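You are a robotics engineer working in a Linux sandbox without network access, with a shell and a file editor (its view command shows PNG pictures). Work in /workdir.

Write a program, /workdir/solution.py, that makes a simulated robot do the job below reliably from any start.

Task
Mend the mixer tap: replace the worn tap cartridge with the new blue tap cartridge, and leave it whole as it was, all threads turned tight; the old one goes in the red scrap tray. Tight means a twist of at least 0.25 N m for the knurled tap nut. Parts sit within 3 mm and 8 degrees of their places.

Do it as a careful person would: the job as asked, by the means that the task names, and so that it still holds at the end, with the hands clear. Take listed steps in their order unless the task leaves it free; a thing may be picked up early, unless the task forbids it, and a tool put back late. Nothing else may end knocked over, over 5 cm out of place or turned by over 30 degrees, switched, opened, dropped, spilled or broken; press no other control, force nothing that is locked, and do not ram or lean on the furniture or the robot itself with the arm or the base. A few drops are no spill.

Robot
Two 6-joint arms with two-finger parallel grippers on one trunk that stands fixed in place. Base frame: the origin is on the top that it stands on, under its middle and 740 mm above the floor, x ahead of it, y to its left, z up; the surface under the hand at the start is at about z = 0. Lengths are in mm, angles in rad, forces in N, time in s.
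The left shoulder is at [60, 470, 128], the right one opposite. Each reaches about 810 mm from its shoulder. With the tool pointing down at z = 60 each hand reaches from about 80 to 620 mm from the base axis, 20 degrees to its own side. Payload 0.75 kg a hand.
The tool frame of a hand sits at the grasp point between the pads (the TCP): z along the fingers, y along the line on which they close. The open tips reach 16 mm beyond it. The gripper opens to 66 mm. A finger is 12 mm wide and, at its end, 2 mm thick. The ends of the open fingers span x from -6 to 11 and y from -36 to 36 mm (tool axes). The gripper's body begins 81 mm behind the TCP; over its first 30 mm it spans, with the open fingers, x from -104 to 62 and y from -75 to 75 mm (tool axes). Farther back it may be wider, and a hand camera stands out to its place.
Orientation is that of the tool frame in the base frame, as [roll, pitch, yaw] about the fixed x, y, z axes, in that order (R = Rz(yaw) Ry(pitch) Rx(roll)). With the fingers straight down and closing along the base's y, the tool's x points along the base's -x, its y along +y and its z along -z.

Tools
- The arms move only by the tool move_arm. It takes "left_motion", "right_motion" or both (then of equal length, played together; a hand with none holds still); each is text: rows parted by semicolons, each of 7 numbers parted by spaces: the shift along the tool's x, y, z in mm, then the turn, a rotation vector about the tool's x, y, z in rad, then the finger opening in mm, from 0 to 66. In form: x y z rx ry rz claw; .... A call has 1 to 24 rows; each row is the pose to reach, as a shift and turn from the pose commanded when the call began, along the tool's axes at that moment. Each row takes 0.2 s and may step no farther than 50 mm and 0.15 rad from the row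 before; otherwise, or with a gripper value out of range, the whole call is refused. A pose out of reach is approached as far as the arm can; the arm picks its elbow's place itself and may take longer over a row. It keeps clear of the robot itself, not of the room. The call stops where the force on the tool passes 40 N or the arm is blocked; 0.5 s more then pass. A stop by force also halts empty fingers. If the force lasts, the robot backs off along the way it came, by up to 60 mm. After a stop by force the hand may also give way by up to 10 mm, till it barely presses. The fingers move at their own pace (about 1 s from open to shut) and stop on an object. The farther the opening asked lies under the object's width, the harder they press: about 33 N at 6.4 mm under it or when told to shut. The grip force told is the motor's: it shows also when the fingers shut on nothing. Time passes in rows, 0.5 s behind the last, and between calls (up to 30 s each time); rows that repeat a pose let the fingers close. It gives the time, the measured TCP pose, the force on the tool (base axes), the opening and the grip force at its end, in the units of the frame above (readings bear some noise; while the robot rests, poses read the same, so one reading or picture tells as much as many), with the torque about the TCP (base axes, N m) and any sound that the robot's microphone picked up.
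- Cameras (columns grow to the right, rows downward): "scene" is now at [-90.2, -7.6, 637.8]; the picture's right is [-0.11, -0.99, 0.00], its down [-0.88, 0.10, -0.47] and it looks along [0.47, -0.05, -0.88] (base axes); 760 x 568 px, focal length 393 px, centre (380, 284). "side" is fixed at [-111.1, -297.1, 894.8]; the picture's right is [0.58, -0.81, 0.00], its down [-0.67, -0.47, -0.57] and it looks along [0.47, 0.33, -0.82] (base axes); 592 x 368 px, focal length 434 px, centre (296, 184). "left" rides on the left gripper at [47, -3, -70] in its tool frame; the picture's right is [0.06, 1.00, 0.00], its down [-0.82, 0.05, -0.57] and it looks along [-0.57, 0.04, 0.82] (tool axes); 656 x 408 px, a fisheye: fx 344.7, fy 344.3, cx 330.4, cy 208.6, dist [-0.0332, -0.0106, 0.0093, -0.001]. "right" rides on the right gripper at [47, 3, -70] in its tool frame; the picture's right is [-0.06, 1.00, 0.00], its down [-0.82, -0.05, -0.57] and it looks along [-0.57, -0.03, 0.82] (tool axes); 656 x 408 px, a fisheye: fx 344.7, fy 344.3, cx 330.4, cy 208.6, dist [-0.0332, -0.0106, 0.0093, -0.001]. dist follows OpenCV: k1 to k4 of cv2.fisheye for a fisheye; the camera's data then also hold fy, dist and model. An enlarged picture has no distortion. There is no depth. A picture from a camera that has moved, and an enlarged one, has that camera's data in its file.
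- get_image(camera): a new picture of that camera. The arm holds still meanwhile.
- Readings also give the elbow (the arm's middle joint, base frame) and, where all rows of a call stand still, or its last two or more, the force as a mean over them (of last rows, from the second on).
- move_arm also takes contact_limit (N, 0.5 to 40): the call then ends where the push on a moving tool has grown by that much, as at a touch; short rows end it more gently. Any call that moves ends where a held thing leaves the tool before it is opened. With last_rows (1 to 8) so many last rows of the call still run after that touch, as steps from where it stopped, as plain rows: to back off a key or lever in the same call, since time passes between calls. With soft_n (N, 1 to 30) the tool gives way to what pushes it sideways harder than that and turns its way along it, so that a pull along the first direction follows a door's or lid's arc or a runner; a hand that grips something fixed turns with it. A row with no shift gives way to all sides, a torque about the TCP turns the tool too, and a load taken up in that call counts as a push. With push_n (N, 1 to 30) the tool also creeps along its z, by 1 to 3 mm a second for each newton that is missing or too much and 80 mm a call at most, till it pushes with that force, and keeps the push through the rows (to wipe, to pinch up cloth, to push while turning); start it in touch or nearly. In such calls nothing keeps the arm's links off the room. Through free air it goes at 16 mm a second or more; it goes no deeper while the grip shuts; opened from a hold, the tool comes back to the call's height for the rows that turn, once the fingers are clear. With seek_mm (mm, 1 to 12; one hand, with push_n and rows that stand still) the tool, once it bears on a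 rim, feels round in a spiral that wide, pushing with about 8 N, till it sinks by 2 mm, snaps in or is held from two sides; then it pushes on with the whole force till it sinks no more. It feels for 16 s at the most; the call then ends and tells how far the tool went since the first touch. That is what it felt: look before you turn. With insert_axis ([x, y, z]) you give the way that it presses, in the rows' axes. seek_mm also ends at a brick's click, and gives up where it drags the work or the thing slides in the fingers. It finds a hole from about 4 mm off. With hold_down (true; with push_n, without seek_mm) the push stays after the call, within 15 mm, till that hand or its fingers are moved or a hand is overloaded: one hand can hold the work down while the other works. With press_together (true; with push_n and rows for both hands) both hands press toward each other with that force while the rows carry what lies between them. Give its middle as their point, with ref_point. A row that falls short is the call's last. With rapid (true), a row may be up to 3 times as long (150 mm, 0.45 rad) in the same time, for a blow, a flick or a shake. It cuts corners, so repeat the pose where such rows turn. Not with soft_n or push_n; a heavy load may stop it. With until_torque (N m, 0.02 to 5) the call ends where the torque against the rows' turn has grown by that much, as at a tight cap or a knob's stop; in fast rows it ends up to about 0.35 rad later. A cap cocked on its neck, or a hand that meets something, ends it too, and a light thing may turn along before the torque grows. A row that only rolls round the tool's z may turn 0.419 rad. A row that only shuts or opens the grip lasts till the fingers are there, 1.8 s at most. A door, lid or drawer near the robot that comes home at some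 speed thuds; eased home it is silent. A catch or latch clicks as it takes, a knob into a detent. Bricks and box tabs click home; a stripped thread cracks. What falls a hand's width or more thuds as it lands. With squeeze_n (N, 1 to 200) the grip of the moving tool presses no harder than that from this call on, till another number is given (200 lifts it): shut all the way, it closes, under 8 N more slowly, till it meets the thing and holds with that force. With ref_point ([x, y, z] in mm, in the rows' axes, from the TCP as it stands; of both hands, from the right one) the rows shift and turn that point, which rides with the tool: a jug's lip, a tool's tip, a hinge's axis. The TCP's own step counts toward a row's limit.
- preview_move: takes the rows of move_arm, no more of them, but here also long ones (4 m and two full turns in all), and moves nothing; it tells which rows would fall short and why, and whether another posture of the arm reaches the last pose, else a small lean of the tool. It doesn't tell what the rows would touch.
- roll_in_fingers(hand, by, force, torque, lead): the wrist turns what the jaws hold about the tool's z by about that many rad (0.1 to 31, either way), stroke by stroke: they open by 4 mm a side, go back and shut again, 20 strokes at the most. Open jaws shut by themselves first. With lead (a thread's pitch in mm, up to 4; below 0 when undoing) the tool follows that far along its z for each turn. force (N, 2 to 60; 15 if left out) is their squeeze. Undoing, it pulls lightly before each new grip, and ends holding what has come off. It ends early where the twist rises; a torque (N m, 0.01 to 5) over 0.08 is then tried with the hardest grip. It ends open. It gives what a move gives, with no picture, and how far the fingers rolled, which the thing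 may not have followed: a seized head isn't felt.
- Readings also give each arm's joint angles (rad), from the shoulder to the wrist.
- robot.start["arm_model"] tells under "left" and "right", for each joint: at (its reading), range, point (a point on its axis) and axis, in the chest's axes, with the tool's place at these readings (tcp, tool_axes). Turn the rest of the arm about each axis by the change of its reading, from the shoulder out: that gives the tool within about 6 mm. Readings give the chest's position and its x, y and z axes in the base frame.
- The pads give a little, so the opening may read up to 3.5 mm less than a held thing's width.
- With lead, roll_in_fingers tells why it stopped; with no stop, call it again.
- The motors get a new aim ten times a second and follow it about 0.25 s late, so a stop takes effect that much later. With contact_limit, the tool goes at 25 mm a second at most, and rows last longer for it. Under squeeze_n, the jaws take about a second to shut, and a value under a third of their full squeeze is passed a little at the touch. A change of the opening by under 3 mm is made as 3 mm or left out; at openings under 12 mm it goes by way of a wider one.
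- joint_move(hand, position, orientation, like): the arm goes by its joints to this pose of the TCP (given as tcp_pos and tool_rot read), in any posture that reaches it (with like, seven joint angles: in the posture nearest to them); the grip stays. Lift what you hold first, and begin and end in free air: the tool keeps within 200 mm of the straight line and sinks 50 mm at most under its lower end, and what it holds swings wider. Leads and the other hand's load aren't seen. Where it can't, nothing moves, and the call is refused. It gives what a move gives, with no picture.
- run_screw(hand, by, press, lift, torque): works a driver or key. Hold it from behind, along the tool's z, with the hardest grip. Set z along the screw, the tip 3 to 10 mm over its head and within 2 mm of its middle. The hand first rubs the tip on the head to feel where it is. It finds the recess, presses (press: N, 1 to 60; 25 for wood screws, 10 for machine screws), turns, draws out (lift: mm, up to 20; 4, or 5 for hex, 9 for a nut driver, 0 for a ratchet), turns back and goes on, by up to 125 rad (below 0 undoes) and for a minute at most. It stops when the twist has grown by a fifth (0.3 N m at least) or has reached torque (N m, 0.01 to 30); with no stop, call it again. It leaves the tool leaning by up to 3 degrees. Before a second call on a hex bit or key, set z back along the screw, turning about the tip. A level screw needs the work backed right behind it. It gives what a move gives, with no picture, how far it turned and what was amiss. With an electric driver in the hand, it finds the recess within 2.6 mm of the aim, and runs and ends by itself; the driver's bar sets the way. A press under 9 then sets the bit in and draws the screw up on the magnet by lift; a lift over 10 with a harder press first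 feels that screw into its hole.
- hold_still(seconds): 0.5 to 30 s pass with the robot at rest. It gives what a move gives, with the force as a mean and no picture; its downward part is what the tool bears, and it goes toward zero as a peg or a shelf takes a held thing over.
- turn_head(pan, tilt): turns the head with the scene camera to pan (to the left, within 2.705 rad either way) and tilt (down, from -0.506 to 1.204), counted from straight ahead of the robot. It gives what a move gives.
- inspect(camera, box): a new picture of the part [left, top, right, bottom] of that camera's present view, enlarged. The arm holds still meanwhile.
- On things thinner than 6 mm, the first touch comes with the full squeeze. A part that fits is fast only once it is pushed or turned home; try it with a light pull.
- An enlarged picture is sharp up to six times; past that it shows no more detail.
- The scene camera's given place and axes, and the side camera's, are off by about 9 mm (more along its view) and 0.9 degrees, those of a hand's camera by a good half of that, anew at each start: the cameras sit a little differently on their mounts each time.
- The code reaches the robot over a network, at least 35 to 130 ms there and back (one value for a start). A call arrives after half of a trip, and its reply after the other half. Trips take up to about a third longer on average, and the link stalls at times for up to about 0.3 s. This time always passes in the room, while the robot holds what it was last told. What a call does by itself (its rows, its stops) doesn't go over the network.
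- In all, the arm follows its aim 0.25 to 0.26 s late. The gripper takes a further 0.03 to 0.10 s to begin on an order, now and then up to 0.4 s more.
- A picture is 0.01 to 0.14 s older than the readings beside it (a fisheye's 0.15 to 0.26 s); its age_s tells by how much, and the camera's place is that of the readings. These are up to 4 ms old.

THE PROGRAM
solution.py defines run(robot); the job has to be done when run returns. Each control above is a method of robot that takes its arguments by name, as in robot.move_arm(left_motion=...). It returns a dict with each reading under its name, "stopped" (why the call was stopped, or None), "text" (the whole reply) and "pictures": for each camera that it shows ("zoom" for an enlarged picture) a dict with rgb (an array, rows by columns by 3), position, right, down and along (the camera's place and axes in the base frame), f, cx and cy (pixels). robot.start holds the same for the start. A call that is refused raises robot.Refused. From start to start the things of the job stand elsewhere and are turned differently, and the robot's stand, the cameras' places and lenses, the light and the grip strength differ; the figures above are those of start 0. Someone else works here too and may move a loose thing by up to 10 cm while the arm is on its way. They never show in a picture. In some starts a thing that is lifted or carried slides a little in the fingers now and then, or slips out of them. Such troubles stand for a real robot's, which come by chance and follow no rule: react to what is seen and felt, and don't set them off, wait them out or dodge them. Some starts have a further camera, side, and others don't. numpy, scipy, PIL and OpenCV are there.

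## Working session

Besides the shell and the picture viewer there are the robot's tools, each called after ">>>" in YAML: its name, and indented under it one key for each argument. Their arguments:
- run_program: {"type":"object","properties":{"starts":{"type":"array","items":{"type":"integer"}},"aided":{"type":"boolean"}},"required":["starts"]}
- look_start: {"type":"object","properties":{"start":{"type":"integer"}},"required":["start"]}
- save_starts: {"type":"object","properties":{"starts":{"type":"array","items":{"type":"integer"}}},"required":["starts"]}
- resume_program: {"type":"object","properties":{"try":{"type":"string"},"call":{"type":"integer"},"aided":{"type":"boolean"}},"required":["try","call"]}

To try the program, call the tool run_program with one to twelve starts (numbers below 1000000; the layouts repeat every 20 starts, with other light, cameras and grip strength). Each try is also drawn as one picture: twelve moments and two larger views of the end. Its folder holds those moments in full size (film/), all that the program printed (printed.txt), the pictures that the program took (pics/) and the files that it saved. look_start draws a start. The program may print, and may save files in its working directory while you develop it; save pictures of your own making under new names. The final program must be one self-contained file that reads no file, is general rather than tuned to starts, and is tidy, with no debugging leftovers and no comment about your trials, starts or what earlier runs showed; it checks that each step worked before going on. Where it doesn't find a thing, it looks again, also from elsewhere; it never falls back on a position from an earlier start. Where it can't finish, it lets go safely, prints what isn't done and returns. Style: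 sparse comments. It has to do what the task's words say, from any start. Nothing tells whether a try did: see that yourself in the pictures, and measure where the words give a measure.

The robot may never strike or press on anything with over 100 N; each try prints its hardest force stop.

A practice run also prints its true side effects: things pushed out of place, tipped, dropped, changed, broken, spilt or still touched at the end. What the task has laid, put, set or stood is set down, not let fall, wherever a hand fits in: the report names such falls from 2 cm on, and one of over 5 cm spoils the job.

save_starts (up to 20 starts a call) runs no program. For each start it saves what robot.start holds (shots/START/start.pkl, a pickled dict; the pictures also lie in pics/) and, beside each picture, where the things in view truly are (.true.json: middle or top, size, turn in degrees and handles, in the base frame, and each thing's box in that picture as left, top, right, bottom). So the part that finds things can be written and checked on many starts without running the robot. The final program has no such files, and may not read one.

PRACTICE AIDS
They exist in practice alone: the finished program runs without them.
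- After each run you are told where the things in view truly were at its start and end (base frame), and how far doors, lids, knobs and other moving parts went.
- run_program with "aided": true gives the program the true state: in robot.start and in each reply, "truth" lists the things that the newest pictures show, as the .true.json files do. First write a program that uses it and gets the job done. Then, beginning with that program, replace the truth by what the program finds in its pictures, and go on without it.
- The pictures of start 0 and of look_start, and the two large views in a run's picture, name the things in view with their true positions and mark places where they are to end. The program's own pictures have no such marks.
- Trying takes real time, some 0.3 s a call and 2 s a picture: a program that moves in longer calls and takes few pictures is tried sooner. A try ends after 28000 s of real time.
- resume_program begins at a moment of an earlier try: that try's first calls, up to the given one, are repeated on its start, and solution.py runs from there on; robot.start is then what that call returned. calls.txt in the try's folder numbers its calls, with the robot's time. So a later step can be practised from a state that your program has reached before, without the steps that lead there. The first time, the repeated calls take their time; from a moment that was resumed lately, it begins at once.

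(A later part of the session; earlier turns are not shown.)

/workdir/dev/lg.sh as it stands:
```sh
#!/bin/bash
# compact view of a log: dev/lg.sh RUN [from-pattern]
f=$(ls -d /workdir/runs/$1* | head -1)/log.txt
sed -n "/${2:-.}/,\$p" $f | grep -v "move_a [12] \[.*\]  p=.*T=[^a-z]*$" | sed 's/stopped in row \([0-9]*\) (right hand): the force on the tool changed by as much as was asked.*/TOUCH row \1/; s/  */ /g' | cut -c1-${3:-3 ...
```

```bash
cd /workdir; dev/lg.sh 008 | grep -v "move_a.*T=[^a-zA-Z]*$"; python3 - <<'EOF'
import pickle
print([e['tag']+e['cam'][0] for e in pickle.load(open('/workdir/runs/008_start0/log.pkl','rb'))])
EOF
```

```text
 sight: jump [ 3.37 -2.79 0.63] [-2.21 -1.05 8.05] tool in tap [ 0.87 -2.79 215.63] [-1.06 0.92 3.78]
 sight: jump [-0.08 -0.79 -0.62] [-0.32 0.32 -4.25] tool in tap [ 3.19 -0.6 216.02] [-0.3 0.23 -4.51]
 truth knurled tap nut [354.0, -149.0, 209.0] [48.0, 48.0, 27.0] yaw -149.0 tilt 1 [195.0, 224.0]
 #12 t=154.4 move_a 9 [-0.8 0.34 25.97 -0. -0.01 -0. 0. ] {'contact_limit': 6} p=[205.7, -322.5, 19.8] w=47.9 g=31.4 F=[3.2, 3.9, -2.9] T=[0.07, -0.17, 0.01] TOUCH row 8
 touch [ 211.18 -329.26 19.85]
 truth knurled tap nut [210.0, -324.0, 14.0] [48.0, 48.0, 27.0] yaw -145.0 tilt 0 [0.0, 27.0]
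CART
 sight: jump [0.38 1.61 1.03] [ 0.09 -0.42 -0.64] tool in tap [ 2.67 1.23 213.42] [-0.11 -0.01 -0.65]
 sight: jump [-1.04 -1.08 0.15] [-0. 0.18 0.05] tool in tap [ 1.35 -0.64 174.16] [0.11 0.2 0.13]
 sight: jump [0.63 1.08 0.03] [ 0.02 -0.22 0.02] tool in tap [ 1.99 0.26 174.1 ] [ 0.02 -0.03 -0.02]
grasp [ 1.99 0.26 174.1 0.02 -0.03 -0.02]
 sight: jump [ 0.47 0.11 -0.89] [-0.03 0.06 -0.05] tool in tap [ 2.82 -2.51 226.69] [-0.53 0.45 -0.36]
 truth worn tap cartridge [349.0, -152.0, 193.0] [31.0, 35.0, 80.0] yaw -91.0 tilt 1 [153.0, 234.0]
TRY 0 0 0
 sight: jump [ 0.22 -0.69 0.43] [-0.07 0.01 -0.22] tool in tap [ 2.16 -0.58 213.96] [-0.27 0.17 -0.12]
 at [-0.02 -0.05 39.86 -0.23 -0.04 -0.04]
 #53 t=184.3 move_a 14 [-0. -0. 48. 0. 0. 0. 0.] {'contact_limit': 5} p=[349.6, -145.5, 211.7] w=6.8 g=33.3 F=[1.5, 2.2, -1.0] T=[0.11, -0.08, -0.03] TOUCH row 4
 touch [ 1.27 1.69 38.24 0.16 -0.46 -0. ]
 pushed [ 1.68 2.21 24.22 1.28 -1.45 0.19]
 #55 t=198.1 move_a 6 [0. 0. 0. 0. 0. 0. 0.] {'push_n': 15, 'seek_mm': 5} p=[349.7, -151.0, 172.8] w=6.8 g=32.8 F=[-1.8, -0.7, 2.5] T=[-0.05, -0.15, 0.0] the right tool went since the first touch: [-0.4, -6.1, -25.1] | stopped in row 6 (right hand): it sank and bears again, or is held from two sides; the commanded pose is now th
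 sought [ 1.1 -3.81 -1.02 2.65 -1.83 1.01]
 sight: jump [-0.45 1. 0.47] [ 0.06 -0.09 0.26] tool in tap [ 2.65 -2.55 173.55] [ 2.72 -1.94 1.25]
 truth worn tap cartridge [349.0, -151.0, 141.0] [31.0, 35.0, 80.0] yaw -88.0 tilt 3 [100.0, 181.0]
TRY 0 1.5 0
 sight: jump [0.3 0.33 1.01] [ 0.01 -0.11 -0.19] tool in tap [ 2.39 2.76 214.19] [-0.02 -0.13 -0.1 ]
 at [ 0.91 1.12 35.74 -0.55 0.14 -0.11]
 #67 t=209.6 move_a 14 [-0. -0. 48. 0. 0. -0. 0.] {'contact_limit': 5} p=[349.2, -147.8, 204.3] w=6.8 g=33.1 F=[0.8, 0.7, -2.2] T=[0.15, -0.09, -0.02] TOUCH row 3
 touch [ 0.64 0.58 32.35 -0.55 0.03 -0.08]
 pushed [ 1.59 -0.04 2.1 -0.15 -0.2 -0.09]
 sight: jump [-0.32 -0.14 0.31] [-0.08 0.03 0.18] tool in tap [ 3.26 0.08 176.51] [-0.21 -0.2 0.07]
 truth worn tap cartridge [349.0, -150.0, 142.0] [31.0, 35.0, 80.0] yaw -89.0 tilt 2 [102.0, 183.0]
TRY 2.5 0 0
 sight: jump [ 0.05 -0.07 -1.62] [ 0.02 0.07 -0.49] tool in tap [ 4.22 -0.93 211.21] [-0.21 0.24 -0.17]
 at [ 2.6 0.14 38.69 -0.11 -0.09 -0.27]
 #81 t=223.4 move_a 14 [-0. 0. 48. -0. -0. 0. 0.] {'contact_limit': 5} p=[351.3, -148.1, 208.0] w=6.8 g=33.1 F=[-3.8, -3.0, -3.8] T=[0.13, -0.16, -0.03] TOUCH row 4
 touch [ 2.41 0.11 34.69 0. -0.09 -0.23]
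 pushed [ 2.84 1.98 23.55 1.52 -1.62 -0.02]
 #83 t=238.4 move_a 6 [0. 0. 0. 0. 0. 0. 0.] {'push_n': 15, 'seek_mm': 5} p=[348.6, -148.9, 171.4] w=7.2 g=33.3 F=[-1.7, -1.2, 2.4] T=[-0.07, -0.1, 0.03] the right tool went since the first touch: [-2.9, -2.5, -25.7] | stopped in row 6 (right hand): it sank and bears again, or is held from two sides; the commanded pose is now th
 sought [-0.42 -0.72 -2.13 2.15 -2.32 0.96]
 sight: jump [0.08 0.45 0.17] [-0.01 -0.01 0.51] tool in tap [ 1.65 -0. 172.14] [ 2.16 -2.34 1.45]
 truth worn tap cartridge [348.0, -150.0, 140.0] [31.0, 35.0, 80.0] yaw -88.0 tilt 0 [100.0, 180.0]
TRY 0 0 8
 sight: jump [-0.23 -0.16 0.13] [-0.06 -0.05 -0.06] tool in tap [ 1.34 -0.36 212.19] [-0.32 0.41 7.96]
 at [ 0.32 0.13 37.78 -0.14 0.04 8. ]
 #97 t=253.4 move_a 14 [ 0. 0. 48. 0. 0. 0. 0.] {'contact_limit': 5} p=[350.4, -147.9, 175.9] w=6.8 g=32.7 F=[-1.6, -1.5, -3.7] T=[0.19, -0.26, -0.14] TOUCH row 13
 touch [ 1.25 0.55 2.84 0.37 -0.59 7.54]
 pushed [ 0.82 0.44 -1.8 1.09 -1.25 7.47]
 sight: jump [ 0.06 -0.06 0.05] [-0.03 -0.06 0.01] tool in tap [ 2.87 0.64 172.35] [ 1.07 -1.34 7.46]
 truth worn tap cartridge [349.0, -149.0, 140.0] [31.0, 35.0, 80.0] yaw -84.0 tilt 2 [100.0, 181.0]
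TRY 0 0 16
 sight: jump [ 0.51 -0.01 0.36] [-0.01 -0.06 -0.09] tool in tap [ 2.8 -0.06 215.96] [ 0.09 -0.31 15.97]
 at [-0.06 -0.26 39.08 -0.05 -0.18 16.12]
 #106 t=265.1 move_a 14 [ 0. 0. 48. 0. -0. 0. 0.] {'contact_limit': 5} p=[348.8, -147.9, 179.0] w=6.8 g=33.1 F=[-1.2, -2.2, -2.4] T=[0.21, -0.15, -0.02] TOUCH row 12
 touch [ 0.26 0.49 6.39 -0.01 -0.41 16.03]
 pushed [ 2.2 1.03 5.09 0.6 -1.2 16.09]
 #108 t=283.6 move_a 6 [0. 0. 0. 0. 0. 0. 0.] {'push_n': 15, 'seek_mm': 5} p=[352.2, -146.7, 177.1] w=6.8 g=32.9 F=[-0.5, -1.3, 8.6] T=[-0.22, 0.14, 0.01] the right tool went since the first touch: [1.3, 0.8, -0.7]
 sought [ 3.58 1.81 4.54 -0.33 -0.25 17.63]
 sight: jump [-0.48 0.02 -0.55] [-0.1 0.07 0.03] tool in tap [ 5.1 2.09 178.09] [-0.41 -0.18 17.64]
 truth worn tap cartridge [350.0, -150.0, 147.0] [31.0, 35.0, 80.0] yaw -71.0 tilt 5 [105.0, 188.0]
TRY 0 -4 0
 sight: jump [0.12 0.41 1.21] [-0.08 0.28 -0.11] tool in tap [ 2.13 -3.39 215.2 ] [-0.09 0.42 0.11]
 at [-1.24 -4.17 39.09 0. -0.08 0.17]
 #119 t=293.9 move_a 14 [-0. 0. 48. 0. 0. 0. 0.] {'contact_limit': 5} p=[347.1, -153.1, 209.1] w=6.8 g=32.8 F=[-1.3, -0.9, -2.0] T=[0.14, -0.15, -0.02] TOUCH row 3
 touch [-1.63 -4.38 37.09 0. 0.1 0.19]
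 pushed [ 1.12 -3.18 13.35 1.02 -0.9 0.05]
 #121 t=313.7 move_a 6 [0. 0. 0. 0. 0. 0. 0.] {'push_n': 15, 'seek_mm': 5} p=[347.0, -149.2, 170.5] w=6.8 g=32.9 F=[4.3, -1.7, 13.2] T=[-0.44, 0.19, 0.02] the right tool went since the first touch: [-2.9, 2.5, -1.3]
 sought [-1.82 -0.39 -1.56 0.92 -1.89 -1.5 ]
 sight: jump [-0.08 -0.07 -0.81] [ 0.21 -0.16 0.22] tool in tap [ 0.09 -0.2 171.73] [ 1.15 -2.07 -1.3 ]
 truth worn tap cartridge [347.0, -150.0, 140.0] [31.0, 35.0, 80.0] yaw -90.0 tilt 1 [100.0, 181.0]
['3r', '5r', '6s', '7s', '15r', '21r', '26r', '27r', '28s', '29s', '31r', '33r', '34r', '35s', '36s', '38s', '39s', '40r', '41r', '43r', '51r', '56r', '61r', '69r', '78r', '84r', '93r', '99r', '104r', '109r', '113r', '122r']
```

```bash
cd /workdir && ls && ls runs && cat src/a_geom.py src/b_view.py
```

```text
dev
pics
runs
shots
solution.py
src
start0
002_start0
003_start1
004_start11
004_start18
004_start8
005_start0
006_start0
007_start0
008_start0
"""Mend the mixer tap: strip it, swap the cartridge, build it up again."""
import cv2
import numpy as np
from scipy.optimize import least_squares
from scipy.spatial.transform import Rotation

inv = np.linalg.inv
norm = np.linalg.norm
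DOWN = np.diag([-1.0, 1.0, -1.0])
UP = np.array([0.0, 0.0, 1.0])


class Trouble(Exception):
    pass


# ---------------------------------------------------------------- geometry

def turn(vector):
    return Rotation.from_rotvec(vector).as_matrix()


def rotvec(R):
    return Rotation.from_matrix(R).as_rotvec()


def pose(R=np.eye(3), p=(0, 0, 0)):
    T = np.eye(4)
    T[:3, :3], T[:3, 3] = R, p
    return T


def shift(x=0.0, y=0.0, z=0.0):
    return pose(p=(x, y, z))


def nudge(v):
    return pose(turn(v[3:6]), v[:3])


def upright(p, yaw=0.0):
    return pose(turn(yaw * UP), p)


def downward(p, yaw=0.0):
    return pose(turn(yaw * UP) @ DOWN, p)


def apply(T, points):
    return np.asarray(points, float) @ T[:3, :3].T + T[:3, 3]


def gap(A, B):
    """Shift and turn from pose A to pose B, in the outer frame's axes."""
    return np.r_[B[:3, 3] - A[:3, 3], rotvec(B[:3, :3] @ A[:3, :3].T)]


def blend(A, B, t):
    d = gap(A, B) * t
    return pose(turn(d[3:]) @ A[:3, :3], A[:3, 3] + d[:3])


def wrap(a):
    return (a + np.pi) % (2 * np.pi) - np.pi


def unit(v):
    return v / norm(v, axis=-1, keepdims=True)


# ---------------------------------------------------------------- pictures

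class View:
    """An undistorted picture; T is the camera's pose in the frame one works in."""

    def __init__(self, picture):
        self.rgb = picture["rgb"].astype(np.float32)
        self.f = picture["f"]
        self.c = np.array([picture["cx"], picture["cy"]]) - 0.5
        u, _, vt = np.linalg.svd(np.array([picture[k] for k in ("right", "down", "along")], float).T)
        self.T = pose(u @ vt, picture["position"])
        self.h, self.w = self.rgb.shape[:2]
        r, g, b = np.moveaxis(cv2.GaussianBlur(self.rgb, (0, 0), 0.8) + 6, -1, 0)
        self.rg, self.gb, self.light = (r - g) / (r + g), (g - b) / (g + b), g

    def pix(self, q):
        return self.f * q[..., :2] / np.maximum(q[..., 2:], 1.0) + self.c

    def project(self, points, T=None):
        return self.pix(apply(inv(self.T if T is None else T), points))

    def on_plane(self, uv, z):
        uv = np.asarray(uv, float)
        d = np.concatenate([(uv - self.c) / self.f, np.ones(uv.shape[:-1] + (1,))], -1) @ self.T[:3, :3].T
        return self.T[:3, 3] + d * (z - self.T[2, 3]) / d[..., 2:]

    def shows(self, uv, margin=2):
        return (uv > margin).all(-1) & (uv < np.array([self.w, self.h]) - 1 - margin).all(-1)

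    def normals(self, T, points, along, outward):
        uv = self.project(points, T)
        d = self.project(points + 0.2 * along, T) - uv
        n = unit(np.stack([d[:, 1], -d[:, 0]], 1))
        flip = ((self.project(points + 0.2 * outward, T) - uv) * n).sum(1) < 0
        return uv, np.where(flip[:, None], -n, n)


def sample(image, uv):
    grid = uv.reshape(-1, uv.shape[-2], 2).astype(np.float32)
    parts = [cv2.remap(image, grid[i:i + 30000], None, cv2.INTER_LINEAR, borderMode=cv2.BORDER_REPLICATE)
             for i in range(0, len(grid), 30000)]
    return np.concatenate(parts).reshape(uv.shape[:-1] + image.shape[2:])


def profiles(image, uv, n, steps):
    """Values along each normal, averaged over a strip three pixels wide."""
    side = np.stack([-n[:, 1], n[:, 0]], 1)[:, None]
    line = uv[:, None] + steps[..., None] * n[:, None]
    return sum(sample(image, line + j * side) for j in (-1, 0, 1)) / 3


def edge_middle(image, uv, n):
    """Moves points that lie near a step edge onto it, to a fraction of a pixel."""
    d = profiles(image, uv, n, np.arange(-3, 3.1, 0.5))
    a, b = d[:, :2].mean(1, keepdims=True), d[:, -2:].mean(1, keepdims=True)
    part = (d - b) / np.where(abs(a - b) < 1e-3, 1e-3, a - b)
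    return uv + np.clip(part[:, 2:-2].sum(1) * 0.5 - 2.25, -2, 2)[:, None] * n


def solve(residuals, size=6, soft=0.3):
    scale = np.array([1, 1, 1, 0.005, 0.005, 0.005])[:size]
    return least_squares(residuals, np.zeros(size), loss="soft_l1", f_scale=soft, x_scale=scale, max_nfev=30)


# ---------------------------------------------------------------- camera mount

def finger_outline(width):
    """Points, directions and outer sides of the open fingers' edges, in the tool frame."""
    points, along, outward = [], [], []
    for side in (-1, 1):
        far = np.array([-1.55, side * width / 2, 16])
        near = far + [10.2, side * 0.68, 0]
        for start, d, n, t in ((far, [1, 0, 0], [0, 0, 1], np.linspace(1.5, 8.7, 10)),
                               (far, [-0.167, 0, -1], [-1, -side, 0], np.linspace(2, 28, 20)),
                               (near, [0.249, side * 0.284, -1], [0, 0, 1], np.linspace(1.5, 14, 12))):
            points += list(start + t[:, None] * d)
            along += [d] * len(t)
            outward += [n] * len(t)
    return np.array(points), np.array(along, float), np.array(outward, float)


def fit_mount(view, given, width):
    """The hand camera's true pose in the tool frame, from the fingers in its picture."""
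    P, D, N = finger_outline(width)
    grey = np.log(view.light + 4)
    soft = cv2.GaussianBlur(grey, (0, 0), 2)
    _, n = view.normals(given, P, D, N)
    a = np.arange(-11, 11.1, 0.7)
    grid = np.stack(np.meshgrid(a, a, np.arange(-13, 13.1, 1.3)), -1).reshape(-1, 1, 3)
    uv = view.pix(apply(inv(given), P) - grid)
    score = np.clip(sample(soft, uv + 3 * n) - sample(soft, uv - 3 * n), -0.3, 0.3) * view.shows(uv)
    X = given @ pose(p=grid[score.mean(1).argmax(), 0])
    for reach in (8, 4, 2):
        uv, n = view.normals(X, P, D, N)
        steps = np.arange(-reach - 1, reach + 1.1, 0.5)
        values = profiles(grey, uv, n, steps)
        rise = values[:, 4:] - values[:, :-4]
        seen = edge_middle(view.rgb[..., 1].copy(), uv + steps[2:-2][rise.argmax(1), None] * n, n)
        ok = (rise.max(1) > 0.12) & view.shows(seen, 4)

        def residuals(x):
            moved = X @ nudge(x)
            return np.r_[((view.project(P, moved) - seen) * n).sum(1)[ok], gap(given, moved)[3:] / 0.004]

        fit = solve(residuals)
        X = X @ nudge(fit.x)
    return X if (abs(fit.fun[:-3]) < 0.8).sum() > 0.75 * len(P) else None


# ---------------------------------------------------------------- the tap's board

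BOARD = np.array([70.0, 75.0, 20.0])
SCREWS = np.array([[x, y, 20.6] for x in (-58, 58) for y in (-63, 63)])


def board_outline(eye, count):
    points, outward = [], []
    for k in (0, 1):
        for side in (-1, 1):
            p, n = np.zeros((count, 3)), np.zeros((count, 3))
            p[:, k], n[:, k] = side * BOARD[k], side
            p[:, 1 - k] = np.linspace(-0.94, 0.94, count) * BOARD[1 - k]
            p[:, 2] = 1.2 if side * eye[k] > BOARD[k] else BOARD[2] - 1
            points.append(p)
            outward.append(n)
    return np.vstack(points), np.cross(np.vstack(outward), UP), np.vstack(outward)


def search_board(view, T, span, mat):
    P, _, N = board_outline(T[:3, 3], 16)
    wood = cv2.GaussianBlur(((view.rg > mat + 0.16) & (view.rg < mat + 0.37)).astype(np.float32), (0, 0), 2.5)
    green = cv2.GaussianBlur((view.rg < mat + 0.06).astype(np.float32), (0, 0), 2.5)
    lean = np.radians(np.arange(-span, span + 0.1, 0.8))
    spin = np.radians(np.arange(-0.8 * span, 0.8 * span + 0.1, 1.6))
    turns = turn(np.stack(np.meshgrid(lean, lean, spin), -1).reshape(-1, 3)) @ T[:3, :3]
    best = (-1.0, T)
    for dz in np.linspace(-1.5, 1.5, 5) * span:
        eye = T[:3, 3] + dz * UP
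        inner, outer = (view.pix((P + s * N - eye) @ turns) for s in (-4, 4))
        score = (sample(wood, inner) * sample(green, outer) * view.shows(outer)).mean(1)
        if score.max() > best[0]:
            best = (score.max(), pose(turns[score.argmax()], eye))
    return best[1]


def find_screws(view, T):
    a = np.arange(-8, 8.01, 0.25)
    grid = np.stack(np.meshgrid(a, a, [0.0]), -1)[:, :, 0]
    r = norm(grid, axis=-1)
    points, seen = [], []
    for screw in SCREWS:
        uv = view.project(screw + grid, T)
        colour = sample(view.rgb, uv) + 6
        warm = (colour[..., 0] - colour[..., 2]) / (colour[..., 0] + colour[..., 2])
        ring, core = warm[(r > 6.5) & (r < 8)], np.median(warm[r < 1.5])
        if view.shows(uv).all() and ring.std() < 0.03 and np.median(ring) - core > 0.1:
            weight = np.clip(2 * (np.median(ring) - warm) / (np.median(ring) - core) - 0.5, 0, 1) * (r < 6.5)
            points.append(screw)
            seen.append(view.project(screw + (grid * weight[..., None]).sum((0, 1)) / weight.sum(), T))
    return np.reshape(points, (-1, 3)), np.reshape(seen, (-1, 2))


def fit_board(view, guess, span):
    """The camera's pose in the tap's frame and its information matrix, or None."""
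    mat = np.percentile(view.rg, 10)
    T = search_board(view, guess, span, mat)
    contrast = view.rgb[..., 0] - view.rgb[..., 1]
    for reach in (12, 6, 3, 2):
        P, D, N = board_outline(T[:3, 3], 40)
        uv, n = view.normals(T, P, D, N)
        steps = np.arange(-reach - 3, reach + 3.1, 0.5)
        v = profiles(view.rg, uv, n, steps) - mat
        fall = (v[:, 4:-8] - v[:, 8:-4]) * ((v[:, :-12] > 0.15) & (v[:, :-12] < 0.38) & (v[:, 12:] < 0.07))
        seen = edge_middle(contrast, uv + steps[6:-6][fall.argmax(1), None] * n, n)
        ok = (fall.max(1) > 0.05) & view.shows(seen, 5)
        if ok.sum() < 40:
            return None
        screws, spots = find_screws(view, T) if reach < 4 else (SCREWS[:0], seen[:0])

        def residuals(x):
            moved = T @ nudge(x)
            return np.r_[((view.project(P, moved) - seen) * n).sum(1)[ok],
                         2 * (view.project(screws, moved) - spots).ravel(), gap(guess, moved)[:3] / 200]

        fit = solve(residuals)
        T = T @ nudge(fit.x)
    good = abs(fit.fun[:ok.sum()]) < 0.5
    sides = np.bincount(np.flatnonzero(ok)[good] // 40, minlength=4)
    if good.sum() < 55 or good.mean() < 0.75 or np.sort(sides)[1] < 8:
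        return None
    return T, fit.jac.T @ fit.jac / 0.4 ** 2
```

```bash
cd /workdir && cat src/c_arm.py dev/spy.py dev/exp.py && cat dev/lg.sh dev/mont.py && ls dev
```

```text
# ---------------------------------------------------------------- the arm

class Arm:
    """One arm. T is its tool's true pose: the reading, corrected by what its camera has seen."""

    JOINTS = (0, 1, 3, 4, 5, 6)

    def __init__(self, robot, side):
        self.robot, self.side = robot, side
        self.model = robot.start["arm_model"][side]
        self.chest = pose(np.array(robot.start["chest axes"], float).T, robot.start["chest position"])
        self.shoulder = apply(self.chest, self.model["point"][1])
        self.mount = None
        self.sightings = []
        self.errors = np.zeros(10)
        self.note(robot.start)
        self.claw = min(66.0, round(self.width))

    def note(self, reply):
        get = lambda name: reply[f"{self.side}_{name}"]
        self.reply = reply
        self.read = pose(Rotation.from_euler("xyz", get("tool_rot")).as_matrix(), get("tcp_pos"))
        self.q = np.array(get("joint angles"), float)
        self.force, self.torque = np.array(get("wrist_force")), np.array(get("wrist_torque"))
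        self.width, self.grip = get("grip_width"), get("grip_force")
        self.T = self.corrected(self.read, self.axes(self.q), self.errors)
        return reply

    def axes(self, q):
        T, out = self.chest, []
        for i in self.JOINTS:
            axis, point = unit(np.array(self.model["axis"][i], float)), np.array(self.model["point"][i], float)
            out.append((apply(T, point), T[:3, :3] @ axis))
            R = turn(axis * (q[i] - self.model["at"][i]))
            T = T @ pose(R, point - R @ point)
        return out

    @staticmethod
    def corrected(read, axes, errors):
        E = upright(errors[6:9], errors[9])
        for (point, axis), angle in zip(axes, errors):
            R = turn(axis * angle)
            E = E @ pose(R, point - R @ point)
        return E @ read

    def learn(self, camera, information):
        """Refits the joints' offsets to the camera poses seen so far; the newest counts most."""
        self.sightings = self.sightings[-7:] + [(self.read, self.axes(self.q), camera, np.linalg.cholesky(information).T)]
        prior = np.array([0.03] * 6 + [10, 10, 4, 0.02])
        drift = np.array([1.5] * 3 + [0.006] * 3)

        def residuals(errors):
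            out = [errors / prior]
            for age, (read, axes, seen, root) in enumerate(self.sightings[::-1]):
                E = inv(seen) @ self.corrected(read, axes, errors) @ self.mount
                e = np.r_[E[:3, 3], rotvec(E[:3, :3])]
                out.append(e / drift / 2 if age else root @ e)
            return np.concatenate(out)

        self.errors = least_squares(residuals, self.errors, x_scale=prior, max_nfev=8).x
        self.note(self.reply)

    def play(self, rows, **options):
        text = "; ".join(" ".join(f"{v:.4f}" for v in row) for row in rows)
        return self.note(self.robot.move_arm(**{f"{self.side}_motion": text}, **options))

    def row(self, E):
        return [*E[:3, 3], *rotvec(E[:3, :3]), self.claw]

    def wrist(self, T):
        """Roughly the last joint's angle with the tool at T."""
        x, y = T[:2, 3] - self.shoulder[:2]
        return wrap(np.arctan2(y, x) - np.arctan2(-T[0, 1], T[1, 1]))

    def glide(self, *targets, step=30.0, rest=0, **options):
        """Through the poses in straight lines, easing in and out. False if stopped on the way."""
        corners = [self.T]
        for T in targets:
            before = corners[-1]
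            angle = self.q[6] if len(corners) == 1 else self.wrist(before)
            if abs(self.wrist(T) - angle) > 2.0:
                middle = (before[:3, 3] + T[:3, 3]) / 2
                corners.append(downward(middle, self.wrist(downward(middle)) - (self.wrist(T) + angle) / 2))
            corners.append(T)
        legs = [max(norm(d[:3]) / step, norm(d[3:]) / 0.13, 1e-6) for d in map(gap, corners, corners[1:])]
        ends = np.r_[0, np.cumsum(legs)]
        ramp = [0.35, 0.7] if ends[-1] > 2.5 else []
        paces = np.array(ramp + [1.0] * int(np.ceil(ends[-1] - 2 * sum(ramp))) + ramp[::-1])
        path = []
        for s in np.cumsum(paces) / paces.sum() * ends[-1]:
            k = min(np.searchsorted(ends, s) - 1, len(legs) - 1)
            path.append(blend(corners[k], corners[k + 1], (s - ends[k]) / legs[k]))
        path += path[-1:] * rest
        start = self.T
        while path:
            count = len(path) if len(path) <= 23 else 18
            part, path = path[:count], path[count:]
            reply = self.play([self.row(inv(start) @ T) for T in part], **options)
            start = part[-1]
            if reply["stopped"] or "out of reach" in reply["text"]:
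                return False
        return True

    def roll(self, angle, pace=0.4, **options):
        """Turns the wrist alone; positive is clockwise as seen from above."""
        count = int(np.ceil(abs(angle) / pace))
        return self.play([[0, 0, 0, 0, 0, angle * (i + 1) / count, self.claw] for i in range(count)], **options)

    def settle(self, target, within=0.8, tries=5):
        """Corrects by the readings until the tool rests at the target."""
        for _ in range(tries):
            d = gap(self.T, target)
            if norm(d[:3] * [1, 1, 0.4]) < within and norm(d[3:]) < 0.012 * within:
                return True
            if not self.glide(blend(self.T, target, 1.0 if norm(d[:3]) > 6 else 0.8), step=15):
                return False
        return False

    def fingers(self, opening, rest=0, **options):
        self.claw = opening
        return self.play([[0] * 6 + [opening]] * (1 + rest), **options)

    def picture(self, box):
        view = View(self.robot.inspect(camera=self.side, box=box)["pictures"]["zoom"])
        if self.mount is not None:
            view.T = self.T @ self.mount
        return view

    def calibrate(self):
        view = self.picture([170, 80, 490, 280])
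        self.mount = fit_mount(view, inv(self.read) @ view.T, self.width)
        return self.mount is not None


# ---- development only
import pickle, json, time, traceback
np.set_printoptions(precision=2, suppress=True, linewidth=220)
_LOGF = None
def say(*a):
    global _LOGF
    if _LOGF is None: _LOGF = open("log.txt", "w")
    print(*a, file=_LOGF, flush=True)
class Spy:
    def __init__(s, robot):
        s.r, s.start, s.Refused, s.n, s.calls, s.pics, s.tag, s.arm = robot, robot.start, robot.Refused, 0, [], [], "", None
        if "arm_model" not in s.start: s.start = dict(s.start, arm_model=pickle.load(open("/workdir/shots/0/start.pkl", "rb"))["arm_model"])
        s.truth = {t["name"]: t for t in robot.start.get("truth") or [] if "centre" in t}
    def __getattr__(s, name):
        def call(**kw):
            r = getattr(s.r, name)(**kw)
            s.n += 1
            for t in r.get("truth") or []:
                if "centre" in t: s.truth[t["name"]] = t
            s.calls.append((name, kw, {k: v for k, v in r.items() if k != "pictures"}))
            for k, p in r.get("pictures", {}).items():
                a = s.arm
                s.pics.append(dict(tag=f"{s.n}{s.tag}", n=s.n, cam=kw.get("camera"), pic=p, truth=r.get("truth"), T=a and a.T, read=a and a.read, q=a and a.q, mount=a and a.mount, width=a and a.width))
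            if "right_tcp_pos" in r:
                extra = [l for l in r["text"].split("\n") if not l.startswith(("left_", "right_", "chest", "head", "time", "right joints", "left joints", "stops so"))]
                opts = {k: v for k, v in kw.items() if not k.endswith("motion")}
                mo = kw.get("right_motion") or kw.get("left_motion") or ""
                last = np.array(mo.split(";")[-1].split(), float) if mo else ""
                say(f"  #{s.n} t={r['time']} {name[:6]} {mo.count(';') + 1 if mo else ''} {last} {opts or ''} p={r['right_tcp_pos']} w={r['right_grip_width']} g={r['right_grip_force']} F={r['right_wrist_force']} T={r['right_wrist_torque']} {' | '.join(extra)}")
            return r
        return call
    def dump(s):
        pickle.dump(s.pics, open("log.pkl", "wb")); pickle.dump((s.start.get("arm_model"), s.calls), open("calls.pkl", "wb"))
    def show(s, *names):
        for k, t in s.truth.items():
            if not names or any(n in k for n in names): say("   truth", k, t["centre"], t["size"], "yaw", t["yaw"], "tilt", t["tilt"], t["foot_top_z"])
BOX = [110, 0, 550, 240]
def setup(robot, tap=None):
    spy = Spy(robot)
    left = Arm(spy, "left")
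    if left.T[1, 3] < 350: left.glide(downward([300, 420, 330]))
    arm = Arm(spy, "right"); spy.arm = arm
    if spy.calls: arm.note(spy.calls[-1][2])
    tap = np.array(spy.truth["chrome dome"]["centre"]) * [1, 1, 0] if tap is None else tap
    return spy, arm, upright(tap)
def sight(arm, tap, span=3):
    view = arm.picture(BOX)
    got = fit_board(view, inv(tap) @ view.T, span)
    if got is None:
        say("   board not found"); return view
    before = arm.T
    arm.learn(tap @ got[0], got[1])
    d = gap(before, arm.T); e = gap(tap @ DOWN4, arm.T)
    say("   sight: jump", d[:3], np.degrees(d[3:]), "tool in tap", e[:3], np.degrees(e[3:]))
    view.T = arm.T @ arm.mount
    return view
DOWN4 = pose(DOWN)
def scene(spy, p, half=45):
    pic = spy.start["pictures"]["scene"] if "scene" in spy.start.get("pictures", {}) else spy.get_image(camera="scene")["pictures"]["scene"]
    u, v = View(pic).project(p)
    spy.inspect(camera="scene", box=[int(u - half * 1.33), int(v - half), int(u + half * 1.33), int(v + half)])
def put(arm, spy, spot, z):
    arm.glide(downward([*spot, arm.T[2, 3]])); arm.glide(downward([*spot, z + 15])); arm.settle(downward([*spot, z + 15]), 1.5)
    arm.glide(downward([*spot, z - 12]), step=4, contact_limit=6); say("   touch", arm.T[:3, 3])
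def approach(arm, tap, z_hi, z, x=0.0, opening=66):
    t = tap[:3, 3]; at = lambda h: downward(t + [x, 0, h])
    arm.claw = opening
    arm.glide(downward([*arm.T[:2, 3], 235]), at(235), at(z_hi)); arm.settle(at(z_hi), 1.5); sight(arm, tap)
    arm.glide(at(z), step=12); arm.settle(at(z)); sight(arm, tap)
def strip2(spy, arm, tap, spots):
    t = tap[:3, 3]; at = lambda z, x=0: downward(t + [x, 0, z])
    arm.glide(downward([200, -250, 300])); say("calib", arm.calibrate(), arm.mount[:3, 3])
    arm.glide(at(300, -20)); sight(arm, tap, 10)
    approach(arm, tap, 215, 183, 2, 48); arm.fingers(0, 1)
    arm.glide(arm.T @ shift(z=-24), step=6); arm.glide(at(235)); put(arm, spy, spots[0], 17); arm.fingers(50)
    approach(arm, tap, 190, 150, 2, 66); arm.fingers(0, 1)
    arm.glide(arm.T @ shift(z=-90), step=12); put(arm, spy, spots[1], 50); arm.fingers(66); arm.glide(arm.T @ shift(z=-60))
def resumed(robot, tap=(350, -150, 0), src="006_start0"):
    spy = Spy(robot); arm = Arm(spy, "right"); spy.arm = arm
    arm.mount = pickle.load(open(f"/workdir/runs/{src}/log.pkl", "rb"))[5]["mount"]
    if arm.grip > 5: arm.claw = 0
    return spy, arm, upright(tap)
def rel(arm, tap):
    e = gap(tap @ DOWN4, arm.T); return np.r_[e[:3], np.degrees(e[3:])]
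#!/bin/bash
# compact view of a log: dev/lg.sh RUN [from-pattern]
f=$(ls -d /workdir/runs/$1* | head -1)/log.txt
sed -n "/${2:-.}/,\$p" $f | grep -v "move_a [12] \[.*\]  p=.*T=[^a-z]*$" | sed 's/stopped in row \([0-9]*\) (right hand): the force on the tool changed by as much as was asked.*/TOUCH row \1/; s/  */ /g' | cut -c1-${3:-330}
import sys,pickle,cv2,numpy as np
def mont(ims, cols, w=None, names=None):
    out=[]
    for i,im in enumerate(ims):
        if w: im=cv2.resize(im,(w,int(im.shape[0]*w/im.shape[1])),interpolation=cv2.INTER_AREA)
        im=np.ascontiguousarray(im).copy()
        if names: cv2.putText(im,str(names[i]),(4,14),0,0.5,(0,255,255),1)
        out.append(im)
    H=max(i.shape[0] for i in out); W=max(i.shape[1] for i in out)
    out=[np.pad(i,((0,H-i.shape[0]),(0,W-i.shape[1]),(0,0))) for i in out]
    while len(out)%cols: out.append(np.zeros_like(out[0]))
    return np.vstack([np.hstack(out[i:i+cols]) for i in range(0,len(out),cols)])
if __name__=="__main__":
    L=pickle.load(open(sys.argv[1]+'/log.pkl','rb'))
    cols=int(sys.argv[2]); w=int(sys.argv[3]); tags=sys.argv[4:]
    S=[e for e in L if not tags or e['tag'] in tags]
    cv2.imwrite('/workdir/pics/m.png',mont([e['pic']['rgb'][:,:,::-1] for e in S],cols,w,[e['tag'] for e in S]))
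XX.pkl
base0.py
e1.py
e2.py
e3.py
e4.py
e5.py
e6.py
exp.py
fitboard0.py
lg.sh
lib0.py
mont.py
obs1.pkl
obs2.pkl
spy.py
t1.py
t2.py
t3.py
t4.py
t5.py
t6.py
vis0.py
```

```bash
cd /workdir && cat dev/e6.py && python dev/mont.py runs/008_start0 4 400 5r 6s 7s 15r 21r 26r 27r 28s 29s 31r 33r 34r 35s 36s 38s 39s 40r 41r
```

```text
def run(robot):
    spy, arm, tap = resumed(robot)
    try:
        t = tap[:3, 3]
        at = lambda z, x=0, y=0, yaw=0: downward(t + [x, y, z], yaw)
        arm.glide(arm.T @ shift(z=-70), step=8); arm.roll(0.9 - arm.q[6]); sight(arm, tap, 8); arm.glide(at(215)); sight(arm, tap); scene(spy, t + [0, 0, 150]); spy.show("nut")
        put(arm, spy, [210, -330], 22); arm.fingers(64); arm.glide(arm.T @ shift(z=-50)); arm.picture(BOX); spy.show("nut")
        say("CART")
        approach(arm, tap, 215, 174, 2.5, 30); arm.picture([230, 0, 430, 200]); scene(spy, t + [0, 0, 140], 30); arm.fingers(0, 1); sight(arm, tap)
        g = rel(arm, tap); say("grasp", g)
        arm.glide(arm.T @ shift(z=-60), step=6); sight(arm, tap); arm.picture([230, 0, 430, 200]); scene(spy, t + [0, 0, 150], 35); spy.show("worn")
        arm.glide(at(240, 2.5, -60)); scene(spy, t + [0, 0, 120], 20); arm.picture(BOX); arm.picture([330, 0, 530, 200])
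        arm.glide(at(240, -50, 0)); arm.picture([230, 50, 430, 250])
        for dx, dy, yaw in ((0, 0, 0), (0, 1.5, 0), (2.5, 0, 0), (0, 0, 8), (0, 0, 16), (0, -4, 0)):
            say("TRY", dx, dy, yaw)
            tgt = lambda z: at(z, g[0] + dx, g[1] + dy, np.radians(yaw + g[5]))
            arm.glide(tgt(225)); arm.glide(tgt(g[2] + 40), step=8); arm.settle(tgt(g[2] + 40)); sight(arm, tap); arm.settle(tgt(g[2] + 39), 0.6); say("  at", rel(arm, tap) - g)
            arm.glide(arm.T @ shift(z=48), step=4, contact_limit=5); say("  touch", rel(arm, tap) - g)
            arm.play([[0] * 7] * 6, push_n=15); say("  pushed", rel(arm, tap) - g)
            if rel(arm, tap)[2] - g[2] > 3:
                arm.play([[0] * 7] * 6, push_n=15, seek_mm=5); say("  sought", rel(arm, tap) - g)
            sight(arm, tap); spy.show("worn")
            arm.glide(arm.T @ shift(z=-55), step=6)
    except Exception:
        print(traceback.format_exc())
    spy.dump()Traceback (most recent call last):
  File "/workdir/dev/mont.py", line 17, in <module>
    cv2.imwrite('/workdir/pics/m.png',mont([e['pic']['rgb'][:,:,::-1] for e in S],cols,w,[e['tag'] for e in S]))
                                      ~~~~^^^^^^^^^^^^^^^^^^^^^^^^^^^^^^^^^^^^^^^^^^^^^^^^^^^^^^^^^^^^^^^^^^^^^
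  File "/workdir/dev/mont.py", line 9, in mont
    H=max(i.shape[0] for i in out); W=max(i.shape[1] for i in out)
ValueError: max() iterable argument is empty
```

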